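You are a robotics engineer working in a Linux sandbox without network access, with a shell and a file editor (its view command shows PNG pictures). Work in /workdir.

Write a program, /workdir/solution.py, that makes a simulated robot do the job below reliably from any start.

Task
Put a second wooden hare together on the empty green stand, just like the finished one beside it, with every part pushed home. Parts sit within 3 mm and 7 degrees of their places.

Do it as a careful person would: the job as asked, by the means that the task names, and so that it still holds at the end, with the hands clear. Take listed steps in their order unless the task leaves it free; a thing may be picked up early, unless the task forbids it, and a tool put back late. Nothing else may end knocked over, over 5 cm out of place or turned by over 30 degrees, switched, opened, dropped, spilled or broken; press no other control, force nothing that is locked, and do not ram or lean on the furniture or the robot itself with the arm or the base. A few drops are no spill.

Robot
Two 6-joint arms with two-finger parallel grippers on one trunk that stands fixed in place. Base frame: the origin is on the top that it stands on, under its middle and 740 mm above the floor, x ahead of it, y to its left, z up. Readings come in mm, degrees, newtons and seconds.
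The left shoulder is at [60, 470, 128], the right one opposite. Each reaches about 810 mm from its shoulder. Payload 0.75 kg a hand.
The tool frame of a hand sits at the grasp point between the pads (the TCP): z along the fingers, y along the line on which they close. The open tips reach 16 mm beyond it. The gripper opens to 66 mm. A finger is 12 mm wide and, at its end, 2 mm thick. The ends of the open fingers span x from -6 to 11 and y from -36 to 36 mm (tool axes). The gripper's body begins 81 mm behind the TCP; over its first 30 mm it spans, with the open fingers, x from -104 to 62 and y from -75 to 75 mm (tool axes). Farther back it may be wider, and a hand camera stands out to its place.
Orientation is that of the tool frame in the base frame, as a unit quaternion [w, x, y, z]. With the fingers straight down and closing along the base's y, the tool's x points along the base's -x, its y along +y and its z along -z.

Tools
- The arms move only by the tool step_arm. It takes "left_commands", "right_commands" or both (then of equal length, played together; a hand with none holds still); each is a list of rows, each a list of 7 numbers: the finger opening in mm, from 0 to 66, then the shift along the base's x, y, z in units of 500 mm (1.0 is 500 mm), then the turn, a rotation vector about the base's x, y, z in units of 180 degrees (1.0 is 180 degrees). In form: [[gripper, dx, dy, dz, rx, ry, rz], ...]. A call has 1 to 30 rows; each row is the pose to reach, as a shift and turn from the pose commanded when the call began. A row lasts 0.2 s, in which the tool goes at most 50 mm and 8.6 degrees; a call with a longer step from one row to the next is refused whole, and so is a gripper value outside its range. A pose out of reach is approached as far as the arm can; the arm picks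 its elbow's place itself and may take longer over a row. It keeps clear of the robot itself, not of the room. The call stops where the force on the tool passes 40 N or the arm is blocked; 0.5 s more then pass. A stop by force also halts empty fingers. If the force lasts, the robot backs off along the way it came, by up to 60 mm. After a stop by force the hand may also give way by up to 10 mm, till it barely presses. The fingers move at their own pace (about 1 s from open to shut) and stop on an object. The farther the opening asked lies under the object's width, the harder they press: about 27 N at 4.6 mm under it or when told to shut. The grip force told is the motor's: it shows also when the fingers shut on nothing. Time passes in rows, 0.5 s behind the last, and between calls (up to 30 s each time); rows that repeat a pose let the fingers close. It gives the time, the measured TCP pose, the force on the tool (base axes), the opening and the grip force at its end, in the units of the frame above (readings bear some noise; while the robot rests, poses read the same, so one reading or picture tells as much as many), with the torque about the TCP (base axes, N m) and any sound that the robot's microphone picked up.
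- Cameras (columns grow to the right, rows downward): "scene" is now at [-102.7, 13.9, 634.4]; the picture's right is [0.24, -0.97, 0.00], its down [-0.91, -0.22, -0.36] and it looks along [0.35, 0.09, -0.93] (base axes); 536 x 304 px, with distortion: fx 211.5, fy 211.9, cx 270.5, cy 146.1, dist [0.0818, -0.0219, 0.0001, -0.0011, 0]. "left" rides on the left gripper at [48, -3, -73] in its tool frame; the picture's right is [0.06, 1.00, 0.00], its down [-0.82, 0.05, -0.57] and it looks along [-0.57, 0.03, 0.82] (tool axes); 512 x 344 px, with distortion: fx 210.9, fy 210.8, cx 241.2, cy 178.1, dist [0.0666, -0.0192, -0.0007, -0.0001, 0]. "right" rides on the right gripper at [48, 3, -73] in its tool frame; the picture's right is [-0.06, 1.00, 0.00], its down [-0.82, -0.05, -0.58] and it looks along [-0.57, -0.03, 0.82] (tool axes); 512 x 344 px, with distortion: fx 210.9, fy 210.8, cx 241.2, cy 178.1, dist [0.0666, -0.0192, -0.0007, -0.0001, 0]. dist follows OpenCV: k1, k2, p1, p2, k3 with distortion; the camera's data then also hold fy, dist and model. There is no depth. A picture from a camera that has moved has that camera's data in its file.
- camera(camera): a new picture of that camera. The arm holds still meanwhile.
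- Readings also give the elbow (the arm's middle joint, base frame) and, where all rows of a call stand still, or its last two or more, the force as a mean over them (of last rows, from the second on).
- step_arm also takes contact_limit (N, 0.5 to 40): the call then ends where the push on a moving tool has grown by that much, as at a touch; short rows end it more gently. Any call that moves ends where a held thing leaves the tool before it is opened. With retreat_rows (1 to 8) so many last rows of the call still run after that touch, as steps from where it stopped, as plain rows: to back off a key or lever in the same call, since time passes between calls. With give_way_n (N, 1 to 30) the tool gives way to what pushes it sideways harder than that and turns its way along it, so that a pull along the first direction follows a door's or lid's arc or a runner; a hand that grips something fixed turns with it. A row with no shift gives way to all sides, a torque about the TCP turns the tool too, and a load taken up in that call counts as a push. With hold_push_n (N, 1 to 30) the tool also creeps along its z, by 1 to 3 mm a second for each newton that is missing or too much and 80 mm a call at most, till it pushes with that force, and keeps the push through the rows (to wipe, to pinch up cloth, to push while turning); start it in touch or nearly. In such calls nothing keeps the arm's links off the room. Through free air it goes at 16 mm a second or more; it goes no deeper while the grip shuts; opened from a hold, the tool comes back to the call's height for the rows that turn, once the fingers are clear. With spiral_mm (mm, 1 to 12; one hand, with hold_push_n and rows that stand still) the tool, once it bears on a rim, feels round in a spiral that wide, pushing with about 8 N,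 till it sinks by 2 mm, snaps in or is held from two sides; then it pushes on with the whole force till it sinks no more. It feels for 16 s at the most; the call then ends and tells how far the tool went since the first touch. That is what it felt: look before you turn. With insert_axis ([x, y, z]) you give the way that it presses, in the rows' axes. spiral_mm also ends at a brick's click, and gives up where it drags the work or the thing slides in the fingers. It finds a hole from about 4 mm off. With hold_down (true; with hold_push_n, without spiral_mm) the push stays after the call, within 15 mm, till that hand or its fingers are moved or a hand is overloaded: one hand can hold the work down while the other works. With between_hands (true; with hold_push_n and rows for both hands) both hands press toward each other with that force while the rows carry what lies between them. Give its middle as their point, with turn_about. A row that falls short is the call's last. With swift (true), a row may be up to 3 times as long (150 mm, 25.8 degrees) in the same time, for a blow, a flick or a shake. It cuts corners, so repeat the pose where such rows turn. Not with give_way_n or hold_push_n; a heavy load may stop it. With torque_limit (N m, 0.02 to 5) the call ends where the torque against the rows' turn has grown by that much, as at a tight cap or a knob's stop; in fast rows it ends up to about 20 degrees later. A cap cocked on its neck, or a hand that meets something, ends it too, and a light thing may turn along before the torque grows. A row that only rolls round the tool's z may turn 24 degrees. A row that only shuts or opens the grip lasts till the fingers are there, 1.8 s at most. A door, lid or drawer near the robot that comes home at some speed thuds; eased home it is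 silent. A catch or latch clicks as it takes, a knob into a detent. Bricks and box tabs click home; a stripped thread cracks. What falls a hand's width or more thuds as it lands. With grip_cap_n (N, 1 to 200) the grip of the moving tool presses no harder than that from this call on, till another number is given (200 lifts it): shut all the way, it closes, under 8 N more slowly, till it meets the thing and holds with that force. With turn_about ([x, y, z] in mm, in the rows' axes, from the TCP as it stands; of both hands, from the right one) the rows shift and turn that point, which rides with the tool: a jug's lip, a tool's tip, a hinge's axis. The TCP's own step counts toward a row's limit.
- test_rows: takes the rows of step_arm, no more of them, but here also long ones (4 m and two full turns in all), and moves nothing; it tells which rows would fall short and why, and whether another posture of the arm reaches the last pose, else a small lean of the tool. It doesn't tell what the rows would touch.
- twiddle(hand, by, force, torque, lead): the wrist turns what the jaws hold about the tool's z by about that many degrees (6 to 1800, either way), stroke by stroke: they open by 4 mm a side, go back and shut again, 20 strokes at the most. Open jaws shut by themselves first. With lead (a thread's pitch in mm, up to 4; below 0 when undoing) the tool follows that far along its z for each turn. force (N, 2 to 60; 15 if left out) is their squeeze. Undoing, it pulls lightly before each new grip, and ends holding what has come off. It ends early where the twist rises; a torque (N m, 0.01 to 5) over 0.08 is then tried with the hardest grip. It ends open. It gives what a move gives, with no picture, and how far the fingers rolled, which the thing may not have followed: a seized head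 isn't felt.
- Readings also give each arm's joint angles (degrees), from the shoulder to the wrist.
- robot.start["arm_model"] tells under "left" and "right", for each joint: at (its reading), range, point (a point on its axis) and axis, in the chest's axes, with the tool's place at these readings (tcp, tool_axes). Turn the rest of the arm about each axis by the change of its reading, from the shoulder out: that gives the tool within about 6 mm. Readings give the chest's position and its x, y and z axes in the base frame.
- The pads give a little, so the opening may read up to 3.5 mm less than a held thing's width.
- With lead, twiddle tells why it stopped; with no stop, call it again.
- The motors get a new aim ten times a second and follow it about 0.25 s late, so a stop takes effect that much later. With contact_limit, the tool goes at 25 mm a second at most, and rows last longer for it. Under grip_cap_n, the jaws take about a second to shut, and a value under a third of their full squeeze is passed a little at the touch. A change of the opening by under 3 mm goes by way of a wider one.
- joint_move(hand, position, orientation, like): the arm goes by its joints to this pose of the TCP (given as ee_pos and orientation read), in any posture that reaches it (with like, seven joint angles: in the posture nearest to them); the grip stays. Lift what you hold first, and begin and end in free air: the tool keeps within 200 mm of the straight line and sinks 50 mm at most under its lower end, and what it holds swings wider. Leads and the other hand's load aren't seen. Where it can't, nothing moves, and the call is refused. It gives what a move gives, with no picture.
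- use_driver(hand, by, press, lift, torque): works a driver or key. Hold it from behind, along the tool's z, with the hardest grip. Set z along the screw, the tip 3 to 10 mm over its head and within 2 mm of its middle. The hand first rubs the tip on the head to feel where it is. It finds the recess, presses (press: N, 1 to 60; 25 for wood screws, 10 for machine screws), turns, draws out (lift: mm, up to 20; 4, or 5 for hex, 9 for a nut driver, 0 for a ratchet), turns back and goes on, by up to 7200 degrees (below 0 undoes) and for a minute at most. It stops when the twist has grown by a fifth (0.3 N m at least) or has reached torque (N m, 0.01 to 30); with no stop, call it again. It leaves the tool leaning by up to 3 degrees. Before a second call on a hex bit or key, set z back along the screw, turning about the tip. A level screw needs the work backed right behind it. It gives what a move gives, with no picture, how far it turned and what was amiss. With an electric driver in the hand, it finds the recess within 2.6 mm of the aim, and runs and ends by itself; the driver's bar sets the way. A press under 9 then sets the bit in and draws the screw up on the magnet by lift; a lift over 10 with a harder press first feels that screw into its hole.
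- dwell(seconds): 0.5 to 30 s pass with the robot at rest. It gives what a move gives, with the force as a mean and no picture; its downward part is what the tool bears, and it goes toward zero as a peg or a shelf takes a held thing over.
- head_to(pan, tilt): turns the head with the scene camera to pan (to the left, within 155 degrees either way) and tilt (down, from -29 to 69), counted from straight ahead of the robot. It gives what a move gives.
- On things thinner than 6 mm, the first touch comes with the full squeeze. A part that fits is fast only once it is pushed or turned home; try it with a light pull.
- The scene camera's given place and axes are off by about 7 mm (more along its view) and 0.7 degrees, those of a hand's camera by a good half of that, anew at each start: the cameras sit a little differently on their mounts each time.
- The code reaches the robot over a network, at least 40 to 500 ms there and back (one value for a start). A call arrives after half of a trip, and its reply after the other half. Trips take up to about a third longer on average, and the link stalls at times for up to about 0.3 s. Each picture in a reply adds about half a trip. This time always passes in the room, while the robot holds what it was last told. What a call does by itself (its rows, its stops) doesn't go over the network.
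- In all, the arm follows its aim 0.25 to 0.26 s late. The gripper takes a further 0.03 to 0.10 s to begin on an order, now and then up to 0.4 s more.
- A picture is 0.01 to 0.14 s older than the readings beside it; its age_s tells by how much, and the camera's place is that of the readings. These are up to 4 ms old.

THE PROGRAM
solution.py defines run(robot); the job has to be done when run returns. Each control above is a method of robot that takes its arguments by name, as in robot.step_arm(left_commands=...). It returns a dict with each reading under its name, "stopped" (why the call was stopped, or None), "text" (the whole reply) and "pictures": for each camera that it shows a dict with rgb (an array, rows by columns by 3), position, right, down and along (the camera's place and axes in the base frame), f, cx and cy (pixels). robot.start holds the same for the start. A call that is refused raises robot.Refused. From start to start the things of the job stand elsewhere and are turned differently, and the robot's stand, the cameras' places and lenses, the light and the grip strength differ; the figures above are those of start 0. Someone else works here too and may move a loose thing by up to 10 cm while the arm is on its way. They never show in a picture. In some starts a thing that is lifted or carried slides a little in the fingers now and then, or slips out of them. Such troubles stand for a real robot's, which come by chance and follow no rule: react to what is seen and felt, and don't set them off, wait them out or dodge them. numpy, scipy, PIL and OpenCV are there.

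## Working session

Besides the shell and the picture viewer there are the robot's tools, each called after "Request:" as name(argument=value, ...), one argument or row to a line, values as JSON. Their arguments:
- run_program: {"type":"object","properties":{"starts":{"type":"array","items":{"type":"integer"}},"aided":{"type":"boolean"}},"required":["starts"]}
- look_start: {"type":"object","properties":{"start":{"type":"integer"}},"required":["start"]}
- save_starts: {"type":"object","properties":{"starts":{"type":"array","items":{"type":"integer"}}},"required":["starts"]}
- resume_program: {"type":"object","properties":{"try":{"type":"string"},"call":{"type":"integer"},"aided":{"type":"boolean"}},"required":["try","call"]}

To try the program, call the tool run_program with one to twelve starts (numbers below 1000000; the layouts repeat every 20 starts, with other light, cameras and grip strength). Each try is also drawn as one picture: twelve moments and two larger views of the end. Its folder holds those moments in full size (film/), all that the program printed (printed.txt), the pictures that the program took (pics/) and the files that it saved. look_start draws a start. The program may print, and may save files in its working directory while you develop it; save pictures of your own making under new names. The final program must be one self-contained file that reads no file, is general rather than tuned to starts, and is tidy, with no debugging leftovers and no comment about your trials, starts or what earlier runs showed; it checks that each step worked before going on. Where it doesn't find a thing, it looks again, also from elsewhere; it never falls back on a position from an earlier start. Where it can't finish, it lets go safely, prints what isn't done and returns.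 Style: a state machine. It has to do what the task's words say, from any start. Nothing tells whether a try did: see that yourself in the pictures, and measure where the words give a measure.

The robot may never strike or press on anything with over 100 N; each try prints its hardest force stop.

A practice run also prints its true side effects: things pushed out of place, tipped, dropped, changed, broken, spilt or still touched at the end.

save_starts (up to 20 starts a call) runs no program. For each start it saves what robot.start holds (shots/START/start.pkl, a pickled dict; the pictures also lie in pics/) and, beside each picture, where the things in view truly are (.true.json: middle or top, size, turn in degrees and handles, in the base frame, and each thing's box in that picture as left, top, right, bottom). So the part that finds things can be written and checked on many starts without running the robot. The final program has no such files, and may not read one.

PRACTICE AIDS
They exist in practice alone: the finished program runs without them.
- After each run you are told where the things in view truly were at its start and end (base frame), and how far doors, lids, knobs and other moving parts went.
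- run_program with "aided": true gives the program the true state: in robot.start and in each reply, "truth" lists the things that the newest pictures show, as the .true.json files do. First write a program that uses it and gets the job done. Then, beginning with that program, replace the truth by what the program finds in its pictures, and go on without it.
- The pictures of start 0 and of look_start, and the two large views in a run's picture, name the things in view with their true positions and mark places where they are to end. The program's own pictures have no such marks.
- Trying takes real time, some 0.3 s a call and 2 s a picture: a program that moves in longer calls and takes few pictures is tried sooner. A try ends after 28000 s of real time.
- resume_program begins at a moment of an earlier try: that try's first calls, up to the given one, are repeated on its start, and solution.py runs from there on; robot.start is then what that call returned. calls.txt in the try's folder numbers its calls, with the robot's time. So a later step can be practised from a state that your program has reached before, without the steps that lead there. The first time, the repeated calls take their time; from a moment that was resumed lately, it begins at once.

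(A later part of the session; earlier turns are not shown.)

```bash
cd /workdir; cat src/c_parts.py; cat dev/hooks.py dev/x3.py dev/rs.py dev/x6.py dev/build.py
```

```text
# ---------------------------------------------------------------- the robot's own shapes
# The hand frame has the tool's axes, and its origin midway between the fingertips.

DOWN = turn(Y, 180)
WRIST = Shape([(piece, BLACK) for piece in (
    box(-33, 20, -76, 76, -118, -94), box(20, 58, -24, 24, -128, -80),
    box(-107, -33, -32, 32, -158, -108), box(-50, 35, -40, 40, -250, -118))])
FOREARM_SHAPE = Shape([(prism(circle(48, 8), -20, 330)[:, [2, 0, 1]], BLACK)])
TRUNK = Shape([(piece, BLACK) for piece in (
    prism(circle(48, 16), 0, 46), prism(circle(34, 12), 46, 108),
    np.vstack([level(circle(24, 8), 108), level(circle(24, 8) - [130, 0], 600)]))])
ARM_BASE = Shape([(prism(circle(115, 12), 0, 30), BLACK), (prism(circle(70, 12), 30, 190), BLACK)])


@lru_cache(256)
def fingers(opening):
    """The tapered ends of both fingers, and their roots."""
    def section(side, z, x0, x1, inner, outer):
        return [[x, side * (opening / 2 + y), z] for x in (x0, x1) for y in (inner, outer)]

    ends, roots = [], []
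    for side in (1, -1):
        waist = section(side, -45, -21.2, 14, 4.2, 21.3)
        ends.append((section(side, 0, -5, 5, 0, 1.7) + waist, BLACK))
        roots.append((waist + section(side, -58, -33, 25, 5, 31) + section(side, -95, -33, 25, 6, 32), BLACK))
    return Shape(ends), Shape(roots)


def hand_shapes(hand, opening):
    return [(shape, hand) for shape in (*fingers(round(opening, 1)), WRIST)]


# ---------------------------------------------------------------- the things of the job
# A part's frame has x to the hare's front, y to its left and z up, as the part sits in the hare.

BOARD_TOP, STAND_TOP = 6.0, 22.0
RACK_SLOTS = shift(-45, 108, 19), shift(-45, 160, 19)
ANY_LEAN = range(-135, 136, 15)


@dataclass(eq=False)
class Grasp:
    hand: np.ndarray
    width: float
    cost: float


@dataclass(eq=False)
class Kind:
    name: str
    shape: Shape
    seats: list                     # its places in the stand's frame
    travel: float                   # how far it slides on or in
    grasps: list
    rests: list                     # sides that may face up, each with the cost of setting it down so
    joint: tuple = (0, 0, 0)        # the point that enters first
    way: tuple = (0, 0, -1)         # the direction in which it goes home
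    turns: int = 1                  # how many turns about z fill a seat alike

    def __post_init__(self):
        self.paint, self.way = self.shape.pieces[0].paint, np.array(self.way, float)
        self.grasps = [grasp for grasp in self.grasps
                       if clearance(hand_shapes(grasp.hand, grasp.width + 3), [(self.shape, np.eye(4))], 1) > 0.8]


def hole(x, y, z, length, width=None, facing=Z):
    return level(rectangle(x, y, length, width), z), DARK, facing, 0


def grasps(centre, across, width, depth, best_lean, leans, cost=0.0):
    """Grasps that close along a line and come from above, leaning about that line.

    The fingertips reach depth beyond the centre. A negative lean lowers the hand's camera.
    """
    result = []
    for closing in (across, -across):
        upright = frame(np.c_[np.cross(Z, closing), closing, -Z], centre)
        result += [Grasp(upright @ turn(Y, lean) @ shift(z=depth), width, cost + min(((lean - best_lean) / 30) ** 2, 8))
                   for lean in leans]
    return result


def spins(count):
    return [turn(Z, 360 * k / count) for k in range(count)]


def rolled(angles, cost=np.inf):
    """The rests of a round thing that lies on its side."""
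    return [(turn(Z, angle)[:3, 0], cost) for angle in angles]


def make_stand():
    plate = prism(rounded(-48, 48, -60, 60, (30, 30, 24, 24)), BOARD_TOP, STAND_TOP)
    return Shape([(plate, GREEN), (peg(12, 12, STAND_TOP, 47, x=-10), WOOD)], [hole(20, 39.1, STAND_TOP, 8.5)])


def make_board():
    rack = rectangle(-45, 134, 26, 84)
    holders = (45, 168, 26, 32, 8.5, 8.5), (45, 112.5, 30, 24, 17.6, 9.5), (-6, -266.5, 30, 24, 17.6, 9.5)
    blocks = [(prism(outline, BOARD_TOP, 19), WOOD) for outline in (rack, *(rectangle(*h[:4]) for h in holders))]
    slots = [(level(rectangle(*h[:2], *h[4:]), 19), DARK, Z, k) for k, h in enumerate(holders, 2)]
    return Shape([(box(-95, 95, -330, 330, 0, BOARD_TOP), GREY), *blocks], slots)


def make_feet():
    toe = rounded(13.5, 46, 3, 21, (8.4, 0.5, 0.5, 8.4), 4)
    outlines = [rounded(-15, 13.5, -21, 21, (0.5, 6.6, 6.6, 0.5), 4), toe, toe * [1, -1]]
    shape = Shape([(slab(part, 0, 9, 0.5), WHITE) for part in outlines], [hole(0, 0, 9, 12), hole(0, 0, 0, 12, facing=-Z)])
    holds = [grasp for x, cost in ((2, 0), (12, 0.7), (24, 2), (34, 3))
             for z, extra in ((1.8, 0), (3.5, 0.7), (5, 2))
             for grasp in grasps((x, 0, z), Y, 42, 0, 0, range(-45, 46, 15), cost + extra)]
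    return Kind("feet", shape, [shift(-10, 0, 22)], 25, holds, [(Z, 0)])


def make_body():
    trunk = barrel((0, 6, 16, 28, 40, 50, 58, 64), (16.9, 22.75, 26.5, 27.2, 25.75, 22.75, 18, 11.7), 15, 40)
    trunk[:, 1] = trunk[:, 1].clip(-22, 22)
    y, z = (circle(1, 20) * [10.7, 12.2] + [0, 27.6]).T
    belly = np.c_[np.sqrt((27.1 - 0.0075 * (z - 25.5) ** 2) ** 2 - y ** 2), y, z]
    sides = [(level(rectangle(0, 42, 8), 22 * side)[:, [0, 2, 1]], DARK, side * Y, 0) for side in (1, -1)]
    shape = Shape([(trunk, BROWN), (peg(10, 10, 64, 84), WOOD), (ball((-28, 0, 16), 8.05, 20), WHITE)],
                  [hole(0, 0, 0, 12, facing=-Z), (belly, WHITE, unit(belly * [1, 1, 0]), 0), *sides])
    holds = grasps((0, 0, 36), Y, 44, 8, -15, ANY_LEAN)
    for angle in range(-30, 31, 15):
        holds += grasps((0, 0, 33), turn(Z, angle)[:3, 0], 54, 5, 0, ANY_LEAN, 4)
    rests = [(Z, 0), (Y, 1), (-Y, 1), (-X, 3)] + rolled((0, 45, 135, 225, 315))
    return Kind("body", shape, [shift(-10, 0, 31)], 16, holds, rests)


def make_collar():
    wing = np.array([[x, y, side * z] for x in (13.5, 20.9) for y, z in ((0, 1.2), (13, 3.75)) for side in (1, -1)])
    shape = Shape([(piece, RED) for piece in (slab(circle(15), -4, 4, 1), wing, wing * [1, -1, 1], ball((19.8, 0, 0), 3))],
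                  [hole(0, 0, 4, 10), hole(0, 0, -4, 10, facing=-Z)])
    holds = [grasp for angle in (0, -15, 15) for z, extra in ((-2.3, 0), (-1, 0.7), (0.5, 2))
             for grasp in grasps((0, 0, z), turn(Z, angle)[:3, 1], 30, 0, 0, range(-45, 46, 15), extra + abs(angle) / 8)]
    holds += [grasp for z, extra in ((-2.3, 3), (-1, 4)) for grasp in grasps((3, 0, z), X, 36, 0, 0, range(-45, 46, 15), extra)]
    return Kind("collar", shape, [shift(-10, 0, 99)], 20, holds, [(Z, 0)], (0, 0, -4))


def make_head():
    pieces = [(barrel(np.linspace(0, 34, 5), (14.5, 21.35, 22.8, 21.55, 15.95), 11, 40), BROWN),
              (ball((22.3, 0, 15), 2.9), PINK)]
    for side in (1, -1):
        pieces += [(ball((20.9, 3.8 * side, 10.7), np.array([2.8, 5.3, 3.7])), WHITE),
                   (ball((20.1, 8.7 * side, 22), np.array([1.85, 1.85, 2.4])), DARK)]
    shape = Shape(pieces, [hole(0, 0, 0, 10, facing=-Z), hole(0, 9.5, 34, 6, 8), hole(0, -9.5, 34, 6, 8)])
    holds = [grasp for angle in range(-45, 46, 15)
             for grasp in grasps((0, 0, 18), turn(Z, angle)[:3, 1], 46, 8, -15, ANY_LEAN, abs(angle) / 45)]
    holds += [grasp for angle in (-30, 0, 30) for grasp in grasps((1, 0, 18), turn(Z, angle)[:3, 0], 48, 6, 0, ANY_LEAN, 8)]
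    rests = [(Z, 0), (-Z, 1), (X, 6)] + rolled(range(60, 360, 60))
    return Kind("head", shape, [shift(-10, 0, 103)], 12, holds, rests)


def make_ear():
    def leaf(profile):
        return np.array(profile + [(-y, z) for y, z in profile[::-1]])

    blade = leaf([(5.8, 0), (7.95, 25), (7.5, 32), (2.7, 50.1), (0.7, 52)])
    inside = leaf([(2.1, 7.7), (4.5, 27.2), (3.8, 33), (0.9, 44.6)])
    shape = Shape([(slab(blade, -2.95, 2.95, 0.6)[:, [2, 0, 1]], BROWN), (peg(5.8, 8, 0, -11), WOOD)],
                  [(level(inside, 3)[:, [2, 0, 1]], PINK, X, 0)])
    holds = grasps((0, 0, 28), X, 6, 8, -15, range(-60, 61, 15)) + grasps((0, 0, 28), Y, 16, 8, -15, range(-60, 61, 15), 1)
    for x, (z, width, cost) in product((-1.5, 1.5), ((28, 16, 3), (36, 13.5, 4))):
        holds += grasps((x, 0, z), Y, width, 0, 0, [lean for lean in ANY_LEAN if abs(lean) > 15], cost)
    # An ear that lies on its face is turned over by leaning it back on its peg, from where it sinks on to its back.
    rests = [(X, 0), (-X, 0), (Z + 0.35 * X, 15)]
    return Kind("ear", shape, [shift(-10, -9.5, 137), shift(-10, 9.5, 137)], 11, holds, rests, (0, 0, -11))


def make_arm():
    plate = rounded(-8.55, 8.55, -30.8, 9, (8, 8, 4.6, 4.6), 4)
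    plate[:, 0] *= np.interp(plate[:, 1], (-26, 1), (0.925, 1))
    shape = Shape([(slab(plate, 0, 8.8, 0.6)[:, [0, 2, 1]], BROWN), (peg(8, 8, 0, -12)[:, [0, 2, 1]], WOOD)])
    leans = [side * lean for side in (1, -1) for lean in (40, 45, 50, *range(60, 151, 15))]
    holds = grasps((0, 4.4, -25), Y, 9, 2, 0, leans, 4) + grasps((0, -1.6, 0), Y, 21, 3, 0, leans, 6)
    for y, side in ((6, 1), (4, -1)):
        for grasp in grasps((0, y, -7), X, 17, 0, 0, range(-75, 76, 15)):
            outward = np.degrees(np.arcsin(-grasp.hand[1, 2]))
            if (outward + 1) * side > 0:
                holds.append(Grasp(grasp.hand, grasp.width, min(((outward - 30) / 30) ** 2, 3) + (grasp.hand[1, 0] < 0)))
    seats = [shift(-10, 22, 73), shift(-10, -22, 73) @ turn(Z, 180)]
    rests = [(Z, 2), (X, 0), (-X, 0), (-Y, 0), (Y + 0.45 * Z, 0)]
    return Kind("arm", shape, seats, 12, holds, rests, (0, -12, 0), (0, -1, 0))


def make_egg_peg():
    """The egg's peg, with the creases between its faces as marks."""
    crease = [[4, 4, 0], [4, 4, -9.5], [3.999, 4, -9.5]]
    return Shape([(np.vstack([prism(rectangle(0, 0, 8), 0, -9.5), level(rectangle(0, 0, 7), -10)]), WOOD)],
                 [(carry(spin, crease), OAK, spin[:3, :3] @ unit(X + Y), 0) for spin in spins(4)])


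def make_egg():
    profile = CubicSpline((0, 3.3, 8.4, 15, 21.7, 28.4, 33.4), np.square((5.9, 9.7, 12, 12.95, 11.85, 8.6, 2)))
    bands = (0, 1.5, 4, 7, 10.7), (10.7, 13.1), (13.1, 16, 19), (19, 21.2), (21.2, 24, 26.5, 28.8, 30.8, 32.2, 33.1, 33.4)
    pieces = [(turned(band, np.sqrt(profile(band)), 28), (BLUE, WHITE)[k % 2]) for k, band in enumerate(bands)]
    shape = Shape(pieces + [(EGG_PEG.points[EGG_PEG.pieces[0].corners], WOOD)])
    holds = [grasp for angle in range(0, 180, 15)
             for grasp in grasps((0, 0, 15), turn(Z, angle)[:3, 1], 26, 7, -30, (-120, -90, *range(-60, 61, 15), 90, 120))]
    rests = [(Z, 2)] + rolled((0,), 10) + rolled((30, 60))
    return Kind("egg", shape, [shift(20, 39, 21.7)], 10, holds, rests, (0, 0, -10), turns=4)


STAND, BOARD, EGG_PEG = make_stand(), make_board(), make_egg_peg()
FEET, EGG, BODY, ARM, COLLAR, HEAD, EAR = KINDS = (
    make_feet(), make_egg(), make_body(), make_arm(), make_collar(), make_head(), make_ear())
NEEDS = {BODY: FEET, ARM: BODY, COLLAR: BODY, HEAD: COLLAR, EAR: HEAD}
HOSTS = {ARM: BODY, COLLAR: BODY, HEAD: BODY, EAR: HEAD}
EGG_SHELL = Shape([(EGG.shape.points[piece.corners], piece.paint) for piece in EGG.shape.pieces[:-1]])
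UNKNOWN_PART = Shape([(prism(circle(32, 12), 0, 90), BROWN)])


def assembly(fitted):
    """The stand with these seats filled: pairs of a kind and the number of its seat."""
    return joined([(STAND, np.eye(4))] + [(kind.shape, kind.seats[number]) for kind, number in fitted])


FINISHED_HARE = assembly([(kind, number) for kind in KINDS for number in range(len(kind.seats))])


def pokes():
    """Poses of the shut hand, in an arm's frame, in which the fingertips touch the arm's outer face."""
    hands = [shift(z=-5) @ turn(Z, swing) @ turn(X, -lean) @ DOWN @ spin
             for swing in (-30, 0, 30) for lean in (45, 60) for spin in spins(4)]
    return [Grasp(shift(y=ARM.shape.high[1] - carry(hand, fingers(0)[0].points)[:, 1].min()) @ hand, 0, 0) for hand in hands]
# ================= dev hooks
import pickle, time, traceback
np.set_printoptions(suppress=True,linewidth=220,precision=2)
LOG=open('log.txt','w'); SAVED=[]; NCALL=[0]; FITS=[]; EXTRA={}; T0=time.process_time()
def log(*a): print(f'[{NCALL[0]}]',*a,file=LOG,flush=True)
def pstr(T): return f'{np.round(T[:3,3],1)} h{heading(T):.1f} t{angle_between(T[:3,2],Z):.1f}'
class Spy:
    def __init__(s,robot): s._r=robot; s.start=robot.start; s.Refused=robot.Refused; s.truth=None; s.camera_name='start'; s.time=0
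    def __getattr__(s,name):
        def f(**k):
            if NCALL[0]>CAP[0]: raise SystemError('call cap')
            r=getattr(s._r,name)(**k); NCALL[0]+=1
            if name=='step_arm': MOVES.append((NCALL[0],k,{a:b for a,b in r.items() if a not in('text','pictures','truth')}))
            s.time=r.get('time',s.time)
            if r.get('stopped'): log('   STOPPED',r['stopped'])
            if any(w in r.get('text','') for w in ('sound','click','thud','heard')): log('   SOUND',r['text'][-120:].replace('\n','|'))
            if name=='camera': s.truth=r.get('truth'); s.camera_name=k['camera']
            return r
        return f
_init=Picture.__init__
def init(self,data,*a,**k):
    _init(self,data,*a,**k); self.index=len(SAVED); self.side=SPY[0].camera_name
    SAVED.append(dict(rgb=cv2.imencode('.png',data['rgb'])[1],focus=self.focus,centre=self.centre,lens=self.lens,joints=None,opening=None,side=self.side,call=NCALL[0],pose=self.pose,truth=SPY[0].truth,hand=None))
Picture.__init__=init
_place=Arm.place
def place(self,p):
    _place(self,p); SAVED[p.index].update(joints=p.joints,opening=p.opening,pose=p.pose,hand=p.pose@self.camera_to_hand); return p
Arm.place=place
SPY=[]; MOVES=[]; CAP=[1050]
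NAMES={'hare feet':FEET,'hare body':BODY,'hare arm':ARM,'bow collar':COLLAR,'hare head':HEAD,'hare ear':EAR,'peg egg':EGG}
def dump(room):
    pickle.dump(dict(pics=SAVED,moves=MOVES,start={a:b for a,b in SPY[0].start.items() if a!='pictures'},fits=FITS,cal={a.side:(a.offsets,a.mount,a.camera_to_hand) for a in room.arms},board=room.board,stand=room.stand,model=room.model,**EXTRA),open('dump.pkl','wb'))
    import resource; log('cpu',time.process_time()-T0,'rss',resource.getrusage(0).ru_maxrss//1024)
_overview=Finder.overview
def overview(self,*a,**k):
    p=_overview(self,*a,**k); SAVED[p.index].update(pose=p.pose); return p
Finder.overview=overview
_thread=Arm.thread
def thread(self,hand,way,point,depth,push):
    f=self.follow; line=[]
    def g(path,*a,**k):
        b=self.joints; f(path,*a,**k); d=difference(self.hand,hand,point); s=d[:3]-(d[:3]@way)*way
        line.append(f"{''.join(str(i+1) for i in range(6) if abs(path[0][i]-b[i])>1e-3)}:{-d[:3]@way:.1f}/{norm(s):.1f}/F{-self.force@way:.0f}")
    self.follow=g
    try: _thread(self,hand,way,point,depth,push)
    finally: del self.follow
    log('   thread',depth,' '.join(line),f'strain {norm(self.strain):.1f}')
Arm.thread=thread
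def note(tag,name,pose,pics,score=0,count=0):
    FITS.append(dict(tag=tag,name=name,pose=pose,score=score,count=count,pics=[p.index for p in pics],call=NCALL[0]))
def shape_name(shape):
    for k in KINDS:
        if shape is k.shape: return k.name
    if shape is STAND: return 'stand'
    if shape is BOARD: return 'board'
    if shape is FINISHED_HARE: return 'model'
    return getattr(shape,'label',None)
_assembly=assembly
def assembly(fitted):
    s=_assembly(fitted); s.label=tuple((k.name,n) for k,n in fitted); return s
LAST={}; Idx=namedtuple('Idx','index')
_fit_together=fit_together
def fit_together(pictures,guesses,*a,**k):
    R=_fit_together(pictures,guesses,*a,**k)
    for r,g in zip(R,guesses): LAST[id(r.pose)]=(r,g[0],[Idx(p.index) for p in pictures])
    while len(LAST)>200: LAST.pop(next(iter(LAST)))
    return R
def wrap(cls,name,after=None,before=None):
    f=getattr(cls,name)
    def g(self,*a,**k):
        b=before(self,*a,**k) if before else None
        t=time.process_time(); r=f(self,*a,**k)
        if after: after(self,r,b,time.process_time()-t,*a,**k)
        return r
    g.__name__=name; setattr(cls,name,g)
def scored(tag,pose):
    e=LAST.get(id(pose))
    if not e: return '-'
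    r,shape,pics=e; note(tag,shape_name(shape),r.pose,pics,r.score,r.count); return f'{r.score:.2f}/{r.count} pic{[p.index for p in pics]}'
_best_fit=best_fit; BEST=[]
def best_fit(*a,**k):
    r=_best_fit(*a,**k); BEST.append(r); del BEST[:-3]; return r
def state_log(name):
    def before(job,*a,**k):
        log(f'== {name} t={job.room.arms[0].robot.time:.0f} cpu={time.process_time()-T0:.0f}',job.part.kind.name if job.part and name not in('choose','review','finish') else '')
    def after(job,r,b,dt,*a,**k):
        if name=='survey' and job.room.stand is not None: log('  stand',pstr(job.room.stand),'board',pstr(job.room.board),'model',pstr(job.room.model),[a.offsets for a in job.room.arms],'loose',[a.looseness[1:3] for a in job.room.arms])
        if name=='choose' and r==job.pick: log('  ->',job.part.kind.name,pstr(job.part.pose),job.arm.side,'w',job.grasp.width,'open',job.arm.grip,'cost',round(job.grasp.cost,1),round(job.planner.taking(job.arm,job.grasp)[0],1),'z',(job.part.pose@job.grasp.hand)[:3,2])
        if name=='carry': log('  ->',job.target and (job.target[0],round(heading(job.target[1]))),job.seat is not None and pstr(job.seat))
    wrap(Job,name,after,before)
for n in 'survey choose pick carry set_down let_go approach line_up enter push_home check examine press review recover finish'.split(): state_log(n)
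wrap(Finder,'identify',lambda s,r,b,dt,pics,kind,pt: log('   identify',kind.name,'at',np.round(pt),pstr(r.pose),scored('id',r.pose),f'{dt:.1f}s'))
wrap(Finder,'identify_propped',lambda s,r,b,dt,pics,kind,pt: log('   identify propped',kind.name,pstr(r.pose),scored('idp',r.pose),r.score>0,f'{dt:.1f}s'))
wrap(Finder,'inspect',lambda s,r,b,dt,pt,kinds: log('  inspect',r))
wrap(Finder,'take_stock',lambda s,r,b,dt: log('  stock pic',r.index,'lost',[(p.kind.name,np.round(p.middle)) for p in b if p not in s.room.loose],'missing',[k.name for k in s.room.missing()]),lambda s:list(s.room.loose))
wrap(Finder,'see_loose',lambda s,r,b,dt,arm,part: log(f'   loose {r>FAINT}',difference(part.pose,b,part.kind.shape.middle),scored('loose',BEST[-1].pose)),lambda s,arm,part:part.pose)
def held_after(s,r,b,dt,pics,part):
    note('held',part.kind.name,part.pose,pics)
    fs=[e[0] for e in list(LAST.values())[-40:] if e[1] is part.kind.shape and [p.index for p in e[2]]==[p.index for p in pics]]
    log('   held',difference(part.in_hand,b,part.kind.shape.middle),' '.join(f'{f.score:.2f}/{f.count}' for f in fs),f'pic{[p.index for p in pics]} w{pics[-1].opening:.1f} {dt:.1f}s')
wrap(Finder,'see_held',held_after,lambda s,pics,part:part.in_hand)
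wrap(Finder,'see_peg',lambda s,r,b,dt,pics,egg,o: log(f'   peg {heading(inverse(b)@egg.pose):.1f} {BEST[-1].score:.2f}/{BEST[-1].count} now {(heading(egg.pose)+45)%90-45:.1f} true',[(t['yaw']+45)%90-45 for t in SPY[0].truth or [] if t['name']=='peg egg']),lambda s,pics,egg,o:egg.pose)
wrap(Finder,'find_hare',lambda s,r,b,dt,pic,o: log('   hare',*((difference(r,b),scored('hare',r)) if r is not None else (False,pic.index)),f'{dt:.1f}s'),lambda s,pic,o:s.room.stand)
def agree_after(s,r,b,dt,pics,others=()):
    for p in r:
        d=SAVED[p.index]; d.update(pose=p.pose,hand=p.pose@p.arm.camera_to_hand)
        if p.bystanders: d['holder']=(p.bystanders[0][1],s.room.other(p.arm).opening)
        for f in FITS[-8:]:
            if f['tag']=='hare' and f['pics']==[p.index]: f['pose']=s.room.stand
wrap(Finder,'agree',agree_after)
def seat_after(s,r,b,dt,arm,w,n):
    (base,bs,pics),(held,hs,_)=list(LAST.values())[-2:]
    note('base',shape_name(bs),base.pose,pics,base.score,base.count); note('held',shape_name(hs),held.pose,pics,held.score,held.count)
    log(f'   joint base {base.score:.2f}/{base.count}',difference(r,s.room.stand@arm.load.kind.seats[n]),f'held {held.score:.2f}/{held.count} {dt:.1f}s')
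wrap(Finder,'see_seat',seat_after)
wrap(Finder,'post_watcher',lambda s,r,b,dt,arm,pt,*a: log('   watcher',r and (np.round(r.camera_at(r.joints)[:3,3]-pt),'own',np.round(arm.camera_at(arm.joints)[:3,3]-pt)),f'{dt:.1f}s'))
wrap(Finder,'judge',lambda s,r,b,dt,pics,kind,n: log('   judge',kind.name,n,f'out {r[1]:.2f}',scored('judge',r[0].pose),f'{dt:.1f}s'))
wrap(Job,'sight',lambda j,r,b,dt: log(f'  sight out {r[0]:.2f} aside {r[1]} turn {rotation_vector(inverse(j.seat)@j.part.pose)}'))
wrap(Arm,'creep',lambda a,r,b,dt,*x,**k: log(f'   creep left {r:.1f} strain {a.strain} calls {NCALL[0]-b} F {a.force}'),lambda a,*x,**k:NCALL[0])
wrap(Arm,'set_grip',lambda a,r,b,dt,o: log(f'   grip {o:.1f} -> {a.opening:.1f}'))
wrap(Room,'go',lambda s,r,b,dt,arm,goal,*m: EXTRA.setdefault('go',[]).append(difference(arm.hand,arm.hand_at(goal))))
_print=print
def print(*a,**k):
    if k.get('file') is None: log('PRINT',*a)
    _print(*[str(x)[:150] for x in a] if k.get('file') is None else a,**k)
def run(robot):
    spy=Spy(robot); SPY.append(spy); job=Job(spy)
    try: job.run()
    except Exception: log(traceback.format_exc()); print('EXC',traceback.format_exc()[-300:])
    finally:
        for d in SAVED: d['tint']=job.finder.head_tint if d['side']=='scene' else job.room.arms[d['side']=='right'].tint
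        dump(job.room)
"""python rs.py RUN:CALL ... -> state.py (to be built in before the experiment)"""
from ov import *
import re,base64,zlib
S={}
for arg in sys.argv[1:]:
    run,call=arg.split(':'); call=int(call); D=load(run); log=open(f'/workdir/runs/{run}/log.txt').read()
    start=dict(D['start']); start.pop('truth',None)
    r=[x for x in D['moves'] if x[0]<=call][-1][2]
    loose=[[float(v) for v in m.split(',')] for m in re.findall(r'array\(\[(.*?)\]\)',re.search(r' loose (\[array.*)',log)[1])]
    F=[f for f in D['fits'] if f['call']<=call and f['pose'] is not None]
    hare=[f for f in F if f['tag']=='hare'][-1]; held=[f for f in F if f['tag']=='held'][-1]; pic=D['pics'][held['pics'][-1]]
    nominal={s:D['pics'][i]['pose'] for i,s in enumerate(('left','right'))}
    S[round(r['time'])]=dict(start=start,reply=r,cal=D['cal'],loose=loose,tint={s:[d for d in D['pics'][5:] if d['side']==s][0]['tint'] for s in ('left','right')},nominal=nominal,
        stand=hare['pose'],fitted=hare['name'] if isinstance(hare['name'],tuple) else (),board=D['board'],model=D['model'],kind=held['name'],in_hand=inverse(pic['hand'])@held['pose'],side=pic['side'],width=pic['opening'])
    print(arg,r['time'],hare['name'],held['name'],pic['side'])
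open('state.py','w').write('import base64,zlib\nSTATES=pickle.loads(zlib.decompress(base64.b64decode('+repr(base64.b64encode(zlib.compress(pickle.dumps(S))))+')))\n'+'''
def restore(robot):
    t=robot.start.get('time') or robot.dwell(seconds=.5)['time']; S=STATES[min(STATES,key=lambda k:abs(k-t))]; spy=Spy(robot); SPY.append(spy)
    spy.start=dict(S['start']); spy.start['pictures']={s:dict(rgb=np.zeros((8,8,3),np.uint8),f=1,cx=1,cy=1,right=T[:3,0],down=T[:3,1],along=T[:3,2],position=T[:3,3]) for s,T in S['nominal'].items()}
    job=Job(spy); room=job.room; K={k.name:k for k in KINDS}
    for a,l in zip(room.arms,S['loose']):
        a.offsets,a.mount,a.camera_to_hand=S['cal'][a.side]; a.tint=S['tint'][a.side]; a.looseness[1:3]=l; a.read(S['reply'])
    room.stand,room.board,room.model=S['stand'],S['board'],S['model']; room.set_fitted([(K[k],n) for k,n in S['fitted']])
    arm=job.arm=room.arms[S['side']=='right']; job.watcher=room.other(arm); arm.grip=0
    part=job.part=arm.load=Part(K[S['kind']],arm.hand@S['in_hand'],np.eye(6),False,S['in_hand'],S['width']); room.loose.append(part)
    job.target=min(((n,s) for n in room.free_seats(part.kind) for s in spins(part.kind.turns)),key=lambda t:norm(difference(room.stand@part.kind.seats[t[0]]@t[1],part.pose)))
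    job.offset=np.eye(4); job.calibrated=True
    return job
''')
def run(robot):
    job=restore(robot); arm,kind=job.arm,job.part.kind; rng=np.random.default_rng(1); res=[]
    try:
        job.sight()
        for trial in range(10):
            job.probes=iter(PROBES); n=NCALL[0]; job.setbacks=[0]
            s=job.line_up()
            if s!=job.enter: print('no line up'); break
            s=job.enter(); ok=s==job.push_home
            res.append(f"{'Y' if ok else 'n'}{NCALL[0]-n}")
            if ok:
                arm.relax(); out,_=job.sight(); way=job.course(0)[1]
                arm.creep(shift(*-(kind.travel+7-out)*way)@arm.hand,-way,stride=4,push=9)
            job.offset=shift(*rng.normal(0,2,2)); arm.glide(job.aim(kind.travel+20),8); job.sight()
        print(res,job.room.stand[:2,3],heading(job.room.stand))
    except Exception: log(traceback.format_exc()); print('EXC',traceback.format_exc()[-300:])
    finally:
        for d in SAVED: d['tint']=job.room.arms[d['side']=='right'].tint
        dump(job.room)
import glob,sys
src=''.join(open(f).read().rstrip()+'\n\n\n' for f in sorted(glob.glob('/workdir/src/[a-z]_*.py')))
open('/workdir/dev/lib.py','w').write(src.rstrip()+'\n')
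if len(sys.argv)>1:
    extra=''.join(open('/workdir/dev/'+f).read()+'\n\n' for f in sys.argv[1:] if f!='final')
    open('/workdir/solution.py','w').write((src+extra).rstrip()+'\n')
```

```bash
cd /workdir/dev; python sm.py 026 | grep -i arm; cat show.sh lg.sh; cat sm.py mv.py
```

```text
 [474] arm A 6.4(0.3) J1.24/0.51
 [581] arm A 9.1(0.2) J0.77/0.73
 [344] arm !the fingers did not get round the  recover
 [356] arm !the fingers did not get round the  recover
 [374] arm !the fingers did not get round the  recover
 [386] arm !stopped in row 18 (right hand): th recover
 [391] arm !the fingers did not get round the  recover
 [403] arm !stopped in row 15 (right hand): th recover
 [408] arm !the fingers did not get round the  recover
 [420] arm !stopped in row 18 (right hand): th recover
 [425] arm !the fingers did not get round the  recover
 [437] arm !the fingers did not get round the  recover
 [459] arm !the fingers did not get round the  recover
 [471] arm !stopped in row 17 (right hand): th recover
 [476] arm !the fingers did not get round the  recover
 [488] arm !stopped in row 2 (right hand): the recover
 [495] arm set_down let_go
 [523] arm set_down let_go
 [740] ear A 3.6(0.7) J-0.18/0.59 review !Not done: arm not fitted, arm not 
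 [296] arm set_down let_go
 [327] arm set_down let_go
 [355] arm A 11.6(3.2)x 7.1(0.6) J1.25/0.66
 [434] arm A 12.0(1.5)x <ente 1,5,-0> 11.7(1.4)x 8.2(0.9) <push 0,7,-2> J0.62/0.67
 [283] arm set_down let_go
 [313] arm set_down let_go
 [341] arm A 6.9(0.3) J0.24/0.73
 [394] arm set_down let_go
 [423] arm A 7.9(0.7) J1.55/0.60
 [359] arm A 6.8(0.7) J0.34/0.59
 [441] arm A 11.7(2.9)x 11.7(3.6)x 11.7(2.2)x 11.6(2.9)x 10.7(0.4)x 6.5(0.4) J0.36/0.68
 [303] arm A 11.4(2.8)x <ente 1,5,-1> 11.5(2.6)x 11.5(3.6)x <ente 5,5,6> 11.8(5.0)x 6.8(0.3) J0.70/0.65
 [484] arm A 6.1(0.3) J0.40/0.66
 [289] arm A 8.8(0.3) J0.90/0.72
 [336] arm set_down let_go
 [362] arm A 6.3(0.4) J0.82/0.59
 [335] arm set_down let_go
 [370] arm A 11.2(1.2)x 7.1(0.8) J0.23/0.70
 [455] arm set_down let_go
 [484] arm A 8.5(0.5) J0.43/0.68
 [269] arm A 8.6(0.3) J0.97/0.76
 [322] arm A 6.5(0.2) J0.36/0.71
show () 
{ 
    awk -v a=$2 -v b=$3 '{match($0,/^\[[0-9]+\]/); n=substr($0,2,RLENGTH-2)+0; if(n>=a&&n<=b) print}' ../runs/$1/log.txt | sed 's/  */ /g' | cut -c1-${4:-135}
}
#!/bin/bash
# condensed log
grep -E "==|->|PRINT|STOPPED|SOUND|identify|judge|stock|False|Trace|Error|sight out|grip" /workdir/runs/$1/log.txt | awk '/sight out/{s=s" "$4; next} {if(s!=""){print "      outs:" s; s=""} print}' | cut -c1-${2:-150}
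"""python sm.py RUN... : one line per insertion"""
import sys,re,glob
for run in sys.argv[1:]:
  for f in sorted(glob.glob(f'/workdir/runs/{run}*/log.txt')):
    print('---',f.split('/')[-2]); line=''; state=''; last=None
    for l in open(f):
        m=re.match(r'\[(\d+)\] == (\w+) t=\S+ cpu=\S+ ?(\w*)',l)
        if m:
            if state=='enter' and last: line+=f' {last[0]:.1f}({last[1]:.1f})'+('' if m[2]=='push_home' else 'x')
            state=m[2]
            if state=='pick': print(line) if line else 0; line=f' [{m[1]}] {m[3]}'
            elif state in('set_down','let_go','examine','review','recover'): line+=' '+state
            elif state=='approach': line+=' A'
            continue
        m=re.search(r'sight out (\S+) aside \[(.*?)\]',l)
        if m: last=float(m[1]),sum(float(x)**2 for x in m[2].split())**.5
        m=re.search(r'judge \w+ \d out (\S+) (\S+)/',l)
        if m and state in('check','examine'): line+=f' J{m[1]}/{m[2]}'
        if 'PRINT' in l: line+=' !'+l.split('PRINT')[1].strip().replace('Setback: ','')[:34]
        if 'loose False' in l: line+=' gone'
        m=re.search(r' hare \[(.*?)\]',l)
        if m and state not in('examine','review','press'):
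            v=[float(x) for x in m[1].split()]
            if (v[0]**2+v[1]**2)**.5>5 or abs(v[5])>3: line+=f' <{state[:4]} {v[0]:.0f},{v[1]:.0f},{v[5]:.0f}>'
    print(line[:600])
"""python mv.py RUN from to : commands and readings"""
from lib import *
import pickle,sys,glob
np.set_printoptions(suppress=True,linewidth=220,precision=2)
D=pickle.load(open(f'/workdir/runs/{sys.argv[1]}/dump.pkl','rb')); a,b=map(int,sys.argv[2:4]); last={}
for n,k,r in D['moves']:
    side='left' if 'left_commands' in k else 'right'; rows=np.array(k[side+'_commands']); p=np.array(r[side+'_ee_pos']); q=np.delete(r[side+'_joint angles'],2)
    if a<=n<=b: print(n,side[0],len(rows),f'g{rows[-1,0]:.0f}','cmd',rows[-1,1:4]*500,rows[-1,4:]*180,'moved',p-last.get(side,(p,q))[0],'dq',q-last.get(side,(p,q))[1],'F',np.array(r[side+'_force']),f"w{r[side+'_gripper_width']:.1f}",'z',p[2],r['stopped'] or '')
    last[side]=p,q
```

```bash
cd /workdir/dev; export OMP_NUM_THREADS=1; . ./show.sh; show 026_start32 315 420 330 | grep -E "thread|sight|==|hare" | head -70
```

```text
[315] == carry t=595 cpu=212 arm
[315] == approach t=595 cpu=212 arm
[320] hare [ 1. 1.49 1.54 -0.25 -0.08 -0.54] 0.53/434 pic[96] 0.2s
[320] hare [-0.41 -1.43 -1.48 0.19 0.13 0.71] 0.55/466 pic[97] 0.1s
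[320] sight out 34.87 aside [-0.25 0. -4.58] turn [ 0.04 -2.03 1.85]
[320] == line_up t=608 cpu=214 arm
[323] hare [ 0.23 -0.76 -1.17 0.04 0.11 -0.38] 0.50/462 pic[98] 0.2s
[323] hare [-0.62 -0.93 0.06 0.08 0.07 1.2 ] 0.55/468 pic[99] 0.1s
[323] sight out 25.15 aside [-0.96 0. 1.63] turn [ 0.22 -0.95 -0.16]
[323] == enter t=610 cpu=215 arm
[328] thread -6 123456:11.3/1.1/F5 123456:11.2/0.5/F6 123456:8.0/0.9/F5 123456:7.4/0.7/F5 123456:3.7/0.6/F5 strain 0.8
[330] hare [-0.58 -0.31 0.45 0.02 0.29 0.07] 0.52/430 pic[100] 0.1s
[330] hare [-0.3 -0.98 0.32 -0.03 -0.06 1.14] 0.54/463 pic[101] 0.1s
[330] sight out 15.43 aside [-0.27 0. -0.45] turn [ 1.08 1.14 -0.51]
[343] thread 4.5 456:2.0/0.3/F-3 123456:1.6/0.8/F5 5:2.9/1.6/F1 456:1.7/1.1/F-1 3456:1.8/1.0/F-3 456:1.6/0.7/F0 456:0.7/1.4/F1 456:1.8/2.1/F1 146:1.9/0.9/F0 456:1.0/1.3/F-0 123456:-1.0/2.2/F6 123456:-2.4/2.4/F7 123456:-4.4/2.8/F5 strain 0.0
[345] hare [ 0.11 3.59 0.13 -0.12 0.01 0.24] 0.43/489 pic[102] 0.1s
[345] hare [ 0.25 -1.92 0.95 -0.35 0.12 0.61] 0.56/471 pic[103] 0.1s
[345] sight out 11.53 aside [-2.17 0. 1.77] turn [ 0.58 0.14 -1.27]
[347] thread 4.5 123456:-2.8/2.7/F6 123456:-4.9/2.5/F6 strain 0.0
[349] hare [-0.02 4.08 -0.14 -0.1 0.02 -0.24] 0.40/488 pic[104] 0.1s
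[349] hare [ 0.48 -2. 1.25 -0.41 0.07 0.58] 0.53/453 pic[105] 0.1s
[349] sight out 11.43 aside [-2.61 0. 1. ] turn [ 0.37 -0.58 -2.02]
[350] == line_up t=630 cpu=217 arm
[353] hare [ 0.33 -0.39 -0.93 -0.34 -0.24 -0.2 ] 0.50/453 pic[106] 0.2s
[353] hare [-0.51 -1.52 2.5 0.17 0.15 0.78] 0.59/462 pic[107] 0.1s
[353] sight out 25.64 aside [-0.49 0. 2.01] turn [0.38 0.16 1.86]
[353] == enter t=631 cpu=218 arm
[357] thread -6 123456:12.7/1.0/F-1 123456:11.0/1.0/F5 123456:6.8/1.9/F5 146:6.6/1.2/F1 strain 0.1
[359] hare [-0.22 0.17 0.94 0.17 0.13 -0.07] 0.49/448 pic[108] 0.2s
[359] hare [-0.44 -1.72 1.78 -0.02 0.03 0.79] 0.59/453 pic[109] 0.1s
[359] sight out 18.78 aside [-0.38 0. 0.49] turn [-0.19 0.25 0.75]
[373] thread 4.5 5:7.4/0.2/F1 123456:5.9/1.2/F4 356:5.5/1.1/F2 45:6.1/0.6/F-0 56:6.9/0.4/F1 123456:5.1/2.2/F5 3456:2.8/1.9/F1 246:3.2/0.4/F2 123456:2.0/1.5/F3 356:1.0/1.3/F0 456:1.0/0.1/F1 123456:-0.8/1.6/F6 123456:-3.4/1.8/F6 123456:-4.9/1.9/F5 strain 0.0
[375] hare [-0.16 4.14 0.21 0.05 0.25 -1.05] 0.40/482 pic[110] 0.1s
[375] hare [-0.34 -1.86 2.01 -0.41 0.18 0.62] 0.52/454 pic[111] 0.1s
[375] sight out 11.35 aside [-0.89 0. 2. ] turn [1.09 0.88 0.72]
[377] thread 4.5 123456:-3.1/2.3/F6 123456:-5.8/2.7/F7 strain 0.0
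[379] hare [ 0.78 5.07 -0.29 0.07 -0.29 -0.57] 0.41/490 pic[112] 0.1s
[379] hare [-0.31 -1.83 2.18 -0.51 0.26 0.64] 0.49/444 pic[113] 0.1s
[379] sight out 11.54 aside [-1.47 0. 2.1 ] turn [0.58 1.03 0.96]
[380] == line_up t=651 cpu=220 arm
[383] hare [ 0.04 0.1 -0.61 0.02 0.06 0.1 ] 0.51/452 pic[114] 0.2s
[383] hare [-1.22 -1.65 3.17 -0.04 0. 0.96] 0.57/455 pic[115] 0.1s
[383] sight out 24.95 aside [-1.01 0. 1.1 ] turn [ 1.16 -2.66 0.4 ]
[383] == enter t=652 cpu=220 arm
[388] thread -6 123456:12.0/1.0/F5 123456:10.8/1.0/F5 123456:8.4/1.7/F5 123456:8.4/2.1/F3 123456:4.7/1.2/F5 strain 1.0
[390] hare [-0.28 -0.19 0.69 0.08 0.03 0.01] 0.52/435 pic[116] 0.2s
[390] hare [-1.07 -1.43 2.62 -0.11 0.03 0.97] 0.57/452 pic[117] 0.1s
[390] sight out 16.61 aside [0.04 0. 1.01] turn [ 1.76 -3.13 0.32]
[404] thread 4.5 456:5.0/1.5/F-3 456:5.8/0.5/F-4 4:7.1/1.2/F-1 123456:4.1/1.2/F4 456:3.0/0.8/F0 356:2.8/1.3/F-3 46:2.9/0.9/F-0 46:2.7/0.6/F2 456:3.7/1.8/F2 456:2.8/0.5/F1 123456:-0.3/2.4/F5 123456:-1.1/2.6/F6 123456:-3.6/3.1/F6 123456:-5.8/2.8/F6 strain 0.2
[406] hare [ 0.93 4.8 -0.53 -0.15 -0.13 -0.49] 0.44/459 pic[118] 0.1s
[406] hare [-1.03 -1.6 3. -0.36 0.33 0.57] 0.50/436 pic[119] 0.1s
[406] sight out 11.60 aside [-2.24 0. -1.98] turn [ 1.14 -2.47 -0.77]
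[408] thread 4.5 123456:-3.2/2.9/F5 123456:-5.2/3.1/F7 strain 0.0
[410] hare [ 0.2 4.39 0.04 -0.16 0.01 -0.85] 0.44/463 pic[120] 0.2s
[410] hare [-0.76 -1.42 2.84 -0.33 0.22 0.44] 0.46/419 pic[121] 0.1s
[410] sight out 11.48 aside [-2.35 0. -2.71] turn [ 0.89 -2.08 -0.53]
[411] == line_up t=673 cpu=223 arm
[414] hare [-0.1 0.47 0.07 0.04 -0.02 -0.23] 0.51/452 pic[122] 0.2s
[414] hare [-1.33 -1.65 2.89 0.02 0.14 0.71] 0.56/424 pic[123] 0.1s
[414] sight out 25.62 aside [-3.03 0. 2.02] turn [0.74 3.57 1. ]
[414] == enter t=674 cpu=223 arm
[418] thread -6 123456:11.8/1.2/F0 123456:8.6/1.0/F4 123456:6.9/0.8/F5 456:5.4/0.9/F-1 strain 0.0
[420] hare [-0.25 -0.21 0.33 0.01 -0. -0.07] 0.48/445 pic[124] 0.1s
[420] hare [-1.09 -1.42 2.58 0. 0.15 0.78] 0.56/421 pic[125] 0.1s
[420] sight out 17.39 aside [-0.91 0. 0.59] turn [0.17 3.1 0.65]
```

```bash
cd /workdir/dev; export OMP_NUM_THREADS=1; . ./show.sh; show 026_start27 455 640 330 | grep -E "thread|sight|==" | head -70
```

```text
[460] sight out 35.76 aside [ 2.77 0. -8.15] turn [-0.45 -1.45 0.72]
[460] == line_up t=979 cpu=232 arm
[463] sight out 25.27 aside [-0.47 0. 3.24] turn [-0.75 0.14 -0.27]
[463] == enter t=982 cpu=232 arm
[469] thread -6 123456:12.4/0.9/F3 123456:11.2/0.3/F4 123456:8.7/1.0/F4 123456:6.9/1.1/F4 456:8.6/0.7/F0 123456:5.9/0.8/F4 strain 0.1
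[471] sight out 17.62 aside [ 0.45 0. -1.07] turn [ 0.5 -0.74 -0.2 ]
[484] thread 4.5 346:4.4/0.7/F2 46:3.9/1.0/F-1 456:5.2/0.8/F0 45:4.9/0.9/F-2 56:4.9/0.6/F-3 5:5.0/0.5/F-1 123456:3.0/0.7/F3 456:0.6/1.2/F-2 3456:1.4/0.5/F-2 123456:0.2/2.3/F4 123456:-1.6/1.7/F6 123456:-3.4/1.3/F5 123456:-5.6/1.6/F6 strain 0.0
[486] sight out 11.87 aside [-0.1 0. -2.51] turn [-0.11 -0.21 0.06]
[488] thread 4.5 123456:-2.0/2.1/F5 123456:-4.0/2.0/F5 strain 0.0
[490] sight out 11.70 aside [-0.47 0. -2.87] turn [-0.11 -0.01 1.08]
[491] == line_up t=1009 cpu=234 arm
[494] sight out 26.22 aside [-1.52 0. 4.05] turn [0.57 0.02 1.05]
[494] == enter t=1010 cpu=235 arm
[498] thread -6 123456:13.8/0.1/F4 123456:12.7/1.1/F4 123456:10.1/1.7/F5 123456:6.7/0.8/F4 strain 0.3
[500] sight out 18.38 aside [ 0.82 0. -0.17] turn [ 2.94 0.22 -0.67]
[514] thread 4.5 456:5.5/0.6/F2 4:5.3/1.2/F1 45:5.2/1.5/F-1 46:6.7/1.2/F-1 46:6.0/0.3/F-2 456:5.7/1.2/F-1 46:6.1/0.2/F-3 5:6.3/0.3/F0 45:5.6/0.9/F-3 123456:5.3/0.9/F4 123456:3.8/2.4/F4 123456:0.5/2.7/F4 123456:-1.6/3.0/F6 123456:-4.0/3.1/F5 strain 0.0
[516] sight out 11.94 aside [-1.88 0. -2.21] turn [ 1.66 0.4 -2.2 ]
[518] thread 4.5 123456:-2.3/2.9/F5 123456:-4.4/3.1/F6 strain 0.0
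[520] sight out 11.69 aside [-2.12 0. -2.92] turn [ 1.62 0.46 -1.08]
[521] == line_up t=1036 cpu=237 arm
[524] sight out 24.61 aside [-1.38 0. 5.13] turn [ 0.8 -3.58 -0.32]
[527] sight out 26.98 aside [-0.08 0. -1.44] turn [ 0.62 -3.58 -0.09]
[527] == enter t=1039 cpu=238 arm
[532] thread -6 123456:12.4/0.7/F4 123456:9.9/1.2/F4 123456:7.0/1.3/F3 46:7.2/0.5/F-1 123456:5.2/1.4/F3 strain 0.0
[534] sight out 17.27 aside [-1. 0. 0.14] turn [ 0.54 -3.08 1.11]
[549] thread 4.5 456:5.3/0.8/F0 456:4.4/1.2/F-3 346:5.8/2.4/F-3 2456:6.4/1.2/F-2 456:4.7/1.2/F0 356:6.8/1.5/F-3 146:6.9/1.3/F0 456:6.2/0.8/F-0 56:7.1/0.5/F1 123456:3.2/2.2/F4 123456:2.3/0.7/F4 123456:0.2/1.2/F5 123456:-1.8/1.8/F6 123456:-3.3/2.0/F5 123456:-5.5/1.6/F5 strain 0.0
[551] sight out 11.68 aside [-1.59 0. -0.99] turn [-1.03 -3.42 0.65]
[553] thread 4.5 123456:-2.1/1.7/F5 123456:-4.8/1.6/F5 strain 0.0
[555] sight out 11.74 aside [-1.77 0. -1.29] turn [-1.54 -3.2 0.94]
[556] == line_up t=1067 cpu=241 arm
[559] sight out 26.78 aside [-0.44 0. 2.49] turn [0.58 3.82 0.43]
[559] == enter t=1069 cpu=241 arm
[562] thread -6 123456:12.3/0.4/F-1 123456:10.3/0.5/F4 123456:6.6/1.6/F4 strain 0.0
[564] sight out 18.19 aside [-1.36 0. 0.79] turn [ 0.28 3.32 -0.39]
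[579] thread 4.5 456:5.7/1.1/F-1 456:8.1/1.0/F-0 123456:4.7/1.0/F4 456:4.3/1.0/F-4 456:6.2/1.1/F-2 46:6.9/1.0/F-1 45:5.2/1.0/F-3 45:4.7/1.6/F-3 46:6.2/1.0/F-4 456:5.3/0.1/F-2 123456:4.3/0.5/F4 123456:2.5/1.0/F5 123456:0.1/1.8/F4 123456:-0.7/2.1/F5 123456:-3.7/2.3/F5 strain 0.5
[581] sight out 11.88 aside [-1.5 0. -1.55] turn [-0.17 3.07 -0.38]
[583] thread 4.5 123456:-2.4/2.4/F5 123456:-4.6/2.4/F5 strain 0.1
[585] sight out 11.57 aside [-1.86 0. -2.21] turn [0.15 2.95 0.74]
[586] == line_up t=1094 cpu=244 arm
[589] sight out 26.86 aside [-1.43 0. 2.19] turn [ 0.31 0.62 -0.5 ]
[589] == enter t=1096 cpu=244 arm
[592] thread -6 123456:14.0/1.4/F4 123456:13.1/0.7/F3 123456:11.8/0.6/F4 strain 3.6
[594] sight out 23.98 aside [ 0.16 0. -0.37] turn [ 1.25 0.32 -0.22]
[594] thread 4.5 strain 3.6
[596] sight out 23.77 aside [ 0.1 0. -0.1] turn [ 1.37 0.43 -0.11]
[612] thread 4.5 123456:9.3/0.9/F5 123456:6.1/0.4/F5 123456:5.4/1.1/F4 456:6.0/1.1/F2 456:4.9/0.7/F1 35:5.0/0.4/F-2 123456:4.0/1.7/F4 3456:2.6/1.6/F3 246:2.9/1.4/F0 456:3.2/0.7/F1 46:3.7/0.3/F-0 123456:2.9/1.7/F4 456:1.2/0.4/F1 123456:-1.6/0.9/F7 123456:-3.5/0.8/F5 123456:-5.4/1.0/F5 strain 0.0
[614] sight out 10.68 aside [ 0.2 0. -0.4] turn [ 2.12 -0.38 0.42]
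[615] == line_up t=1119 cpu=246 arm
[618] sight out 26.67 aside [-1.9 0. -0.28] turn [-0.33 0.43 -0.87]
[618] == enter t=1120 cpu=246 arm
[622] thread -6 123456:12.2/1.7/F5 123456:10.1/1.3/F5 123456:7.9/2.0/F5 123456:4.9/1.4/F4 strain 0.0
[624] sight out 17.03 aside [-0.74 0. 1.23] turn [-0.2 -0.19 0.81]
[638] thread 4.5 146:6.0/1.2/F-2 456:6.8/0.8/F2 456:5.5/1.0/F2 46:4.9/0.9/F0 456:5.0/0.5/F-1 56:6.3/0.7/F0 456:6.3/0.7/F1 456:6.6/0.5/F0 123456:4.1/1.0/F5 356:3.0/1.5/F3 123456:0.5/0.4/F4 123456:-1.6/0.7/F5 123456:-2.3/1.4/F8 123456:-6.2/0.6/F4 strain 0.5
[640] sight out 6.45 aside [ 0.34 0. -0.19] turn [ 1.13 -0.03 -1.44]
[640] == push_home t=1140 cpu=247 arm
```

```bash
cd /workdir/dev; sed -n '/def line_up/,/def push_home/p' src_020/i_job.py; sed -n '/def creep/,/def relax/p' src_020/e_arm.py; python sm.py 019 020 | grep -i " arm A"
```

```text
    def line_up(self):
        """Holds the part just short of its seat, squarely before it."""
        arm, kind, probe = self.arm, self.part.kind, next(self.probes, None)
        if probe is None:
            raise Blocked(f"the {kind.name} would not enter its seat")
        self.offset = shift(*np.dot(probe[:2], [X, np.cross(kind.way, X)])) @ turn(kind.way, probe[2])
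        for _ in range(3):
            arm.glide(self.aim(kind.travel + 8), 8)
            self.sight()
            miss = difference(self.aim(kind.travel + 8), arm.hand, carry(self.part.in_hand, kind.joint))
            if norm(miss[:3]) < 5 and norm(miss[3:]) < 5:
                return self.enter
        raise Blocked(f"the {kind.name} could not be lined up")

    def enter(self):
        """Centres the part on its seat, and feels it in by a few millimetres."""
        arm, kind = self.arm, self.part.kind
        way, joint = self.seat[:3, :3] @ kind.way, carry(self.part.in_hand, kind.joint)
        self.advance(kind.travel + 3)
        for step in range(8):
            if step % 3 == 0:
                self.sight()
            miss = difference(self.aim(0), arm.hand, joint)
            if norm(np.cross(miss[:3], way)) < 0.45 and norm(miss[3:]) < 1.5:
                break
            arm.correct(self.aim(kind.travel + 2), joint, np.r_[0.25 + np.abs(way), 0.7, 0.7, 0.7])
        for _ in range(2):
            self.advance(kind.travel - 4, push=3)
            out, self.offset[:3, 3] = self.sight()
            if out < kind.travel - 2.5 and norm(self.offset[:3, 3]) < 3:
                return self.push_home
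            if out > kind.travel - 1.2:
                break
        arm.relax()
        arm.glide(shift(*-14 * way) @ arm.hand, 8)
        return self.line_up

    def push_home(self):
    def creep(self, hand, way, point=(0, 0, 0), stride=2.0, push=3.5, spread=0.4):
        """Inches along a way toward a pose of the hand, keeping a point of it on that line.

        A hand that is held up only pushes straight on, till it is push mm behind its orders. Returns the distance left.
        """
        def remaining():
            return difference(hand, self.hand, point)[:3] @ way

        spread = np.r_[spread + 0.3 * np.abs(way), 0.8, 0.8, 0.8]
        behind, left = 0.0, remaining()
        for _ in range(int(max(left, 0) / stride + push) + 7):
            bearing = self.force @ way < -3.5
            if left < 0.7 or behind > (push if bearing else push + 4):
                break
            step = min(left, stride)
            self.correct(shift(*step * way) @ self.hand if behind > 1 else shift(*(step - left) * way) @ hand, point, spread)
            done, left = left - remaining(), remaining()
            behind = behind + step - done if done < 0.6 * step else behind / 3
        self.strain = self.strain + behind * way
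        return left

    def relax(self):
 [263] arm A 9.1(0.3) J0.49/0.58
 [312] arm A 8.2(0.6) J1.74/0.59
 [276] arm A 10.1(0.5)x 8.5(0.4) J0.24/0.47
 [329] arm A 10.0(0.8)x 8.6(0.5) J0.41/0.73
 [303] arm A 10.0(0.3)x 9.0(0.6) J0.61/0.61
 [373] arm A 9.8(0.7)x 8.8(1.1) J1.39/0.69
 [354] arm A 10.6(0.3)x 8.9(1.2) J0.23/0.73
 [422] arm A 7.2(1.1) J0.74/0.59
 [342] arm A 7.9(0.6) J0.40/0.73
 [412] arm A 7.3(0.5) J0.22/0.55
 [282] arm A 11.6(1.3)x 7.8(0.5) J0.39/0.70
 [280] arm A 7.8(0.2) J0.09/0.59
 [466] arm A 8.1(0.8) J0.35/0.38
 [442] arm A 11.7(1.9)x 8.9(0.9) J0.73/0.69
 [553] arm A 8.7(0.9) J0.59/0.59
 [618] arm A 8.3(0.2) J0.30/0.70
 [674] arm A 9.4(0.5) J0.38/0.52
 [339] arm A 7.6(0.3) J0.28/0.54
 [387] arm A 8.1(0.6) J0.07/0.62
```

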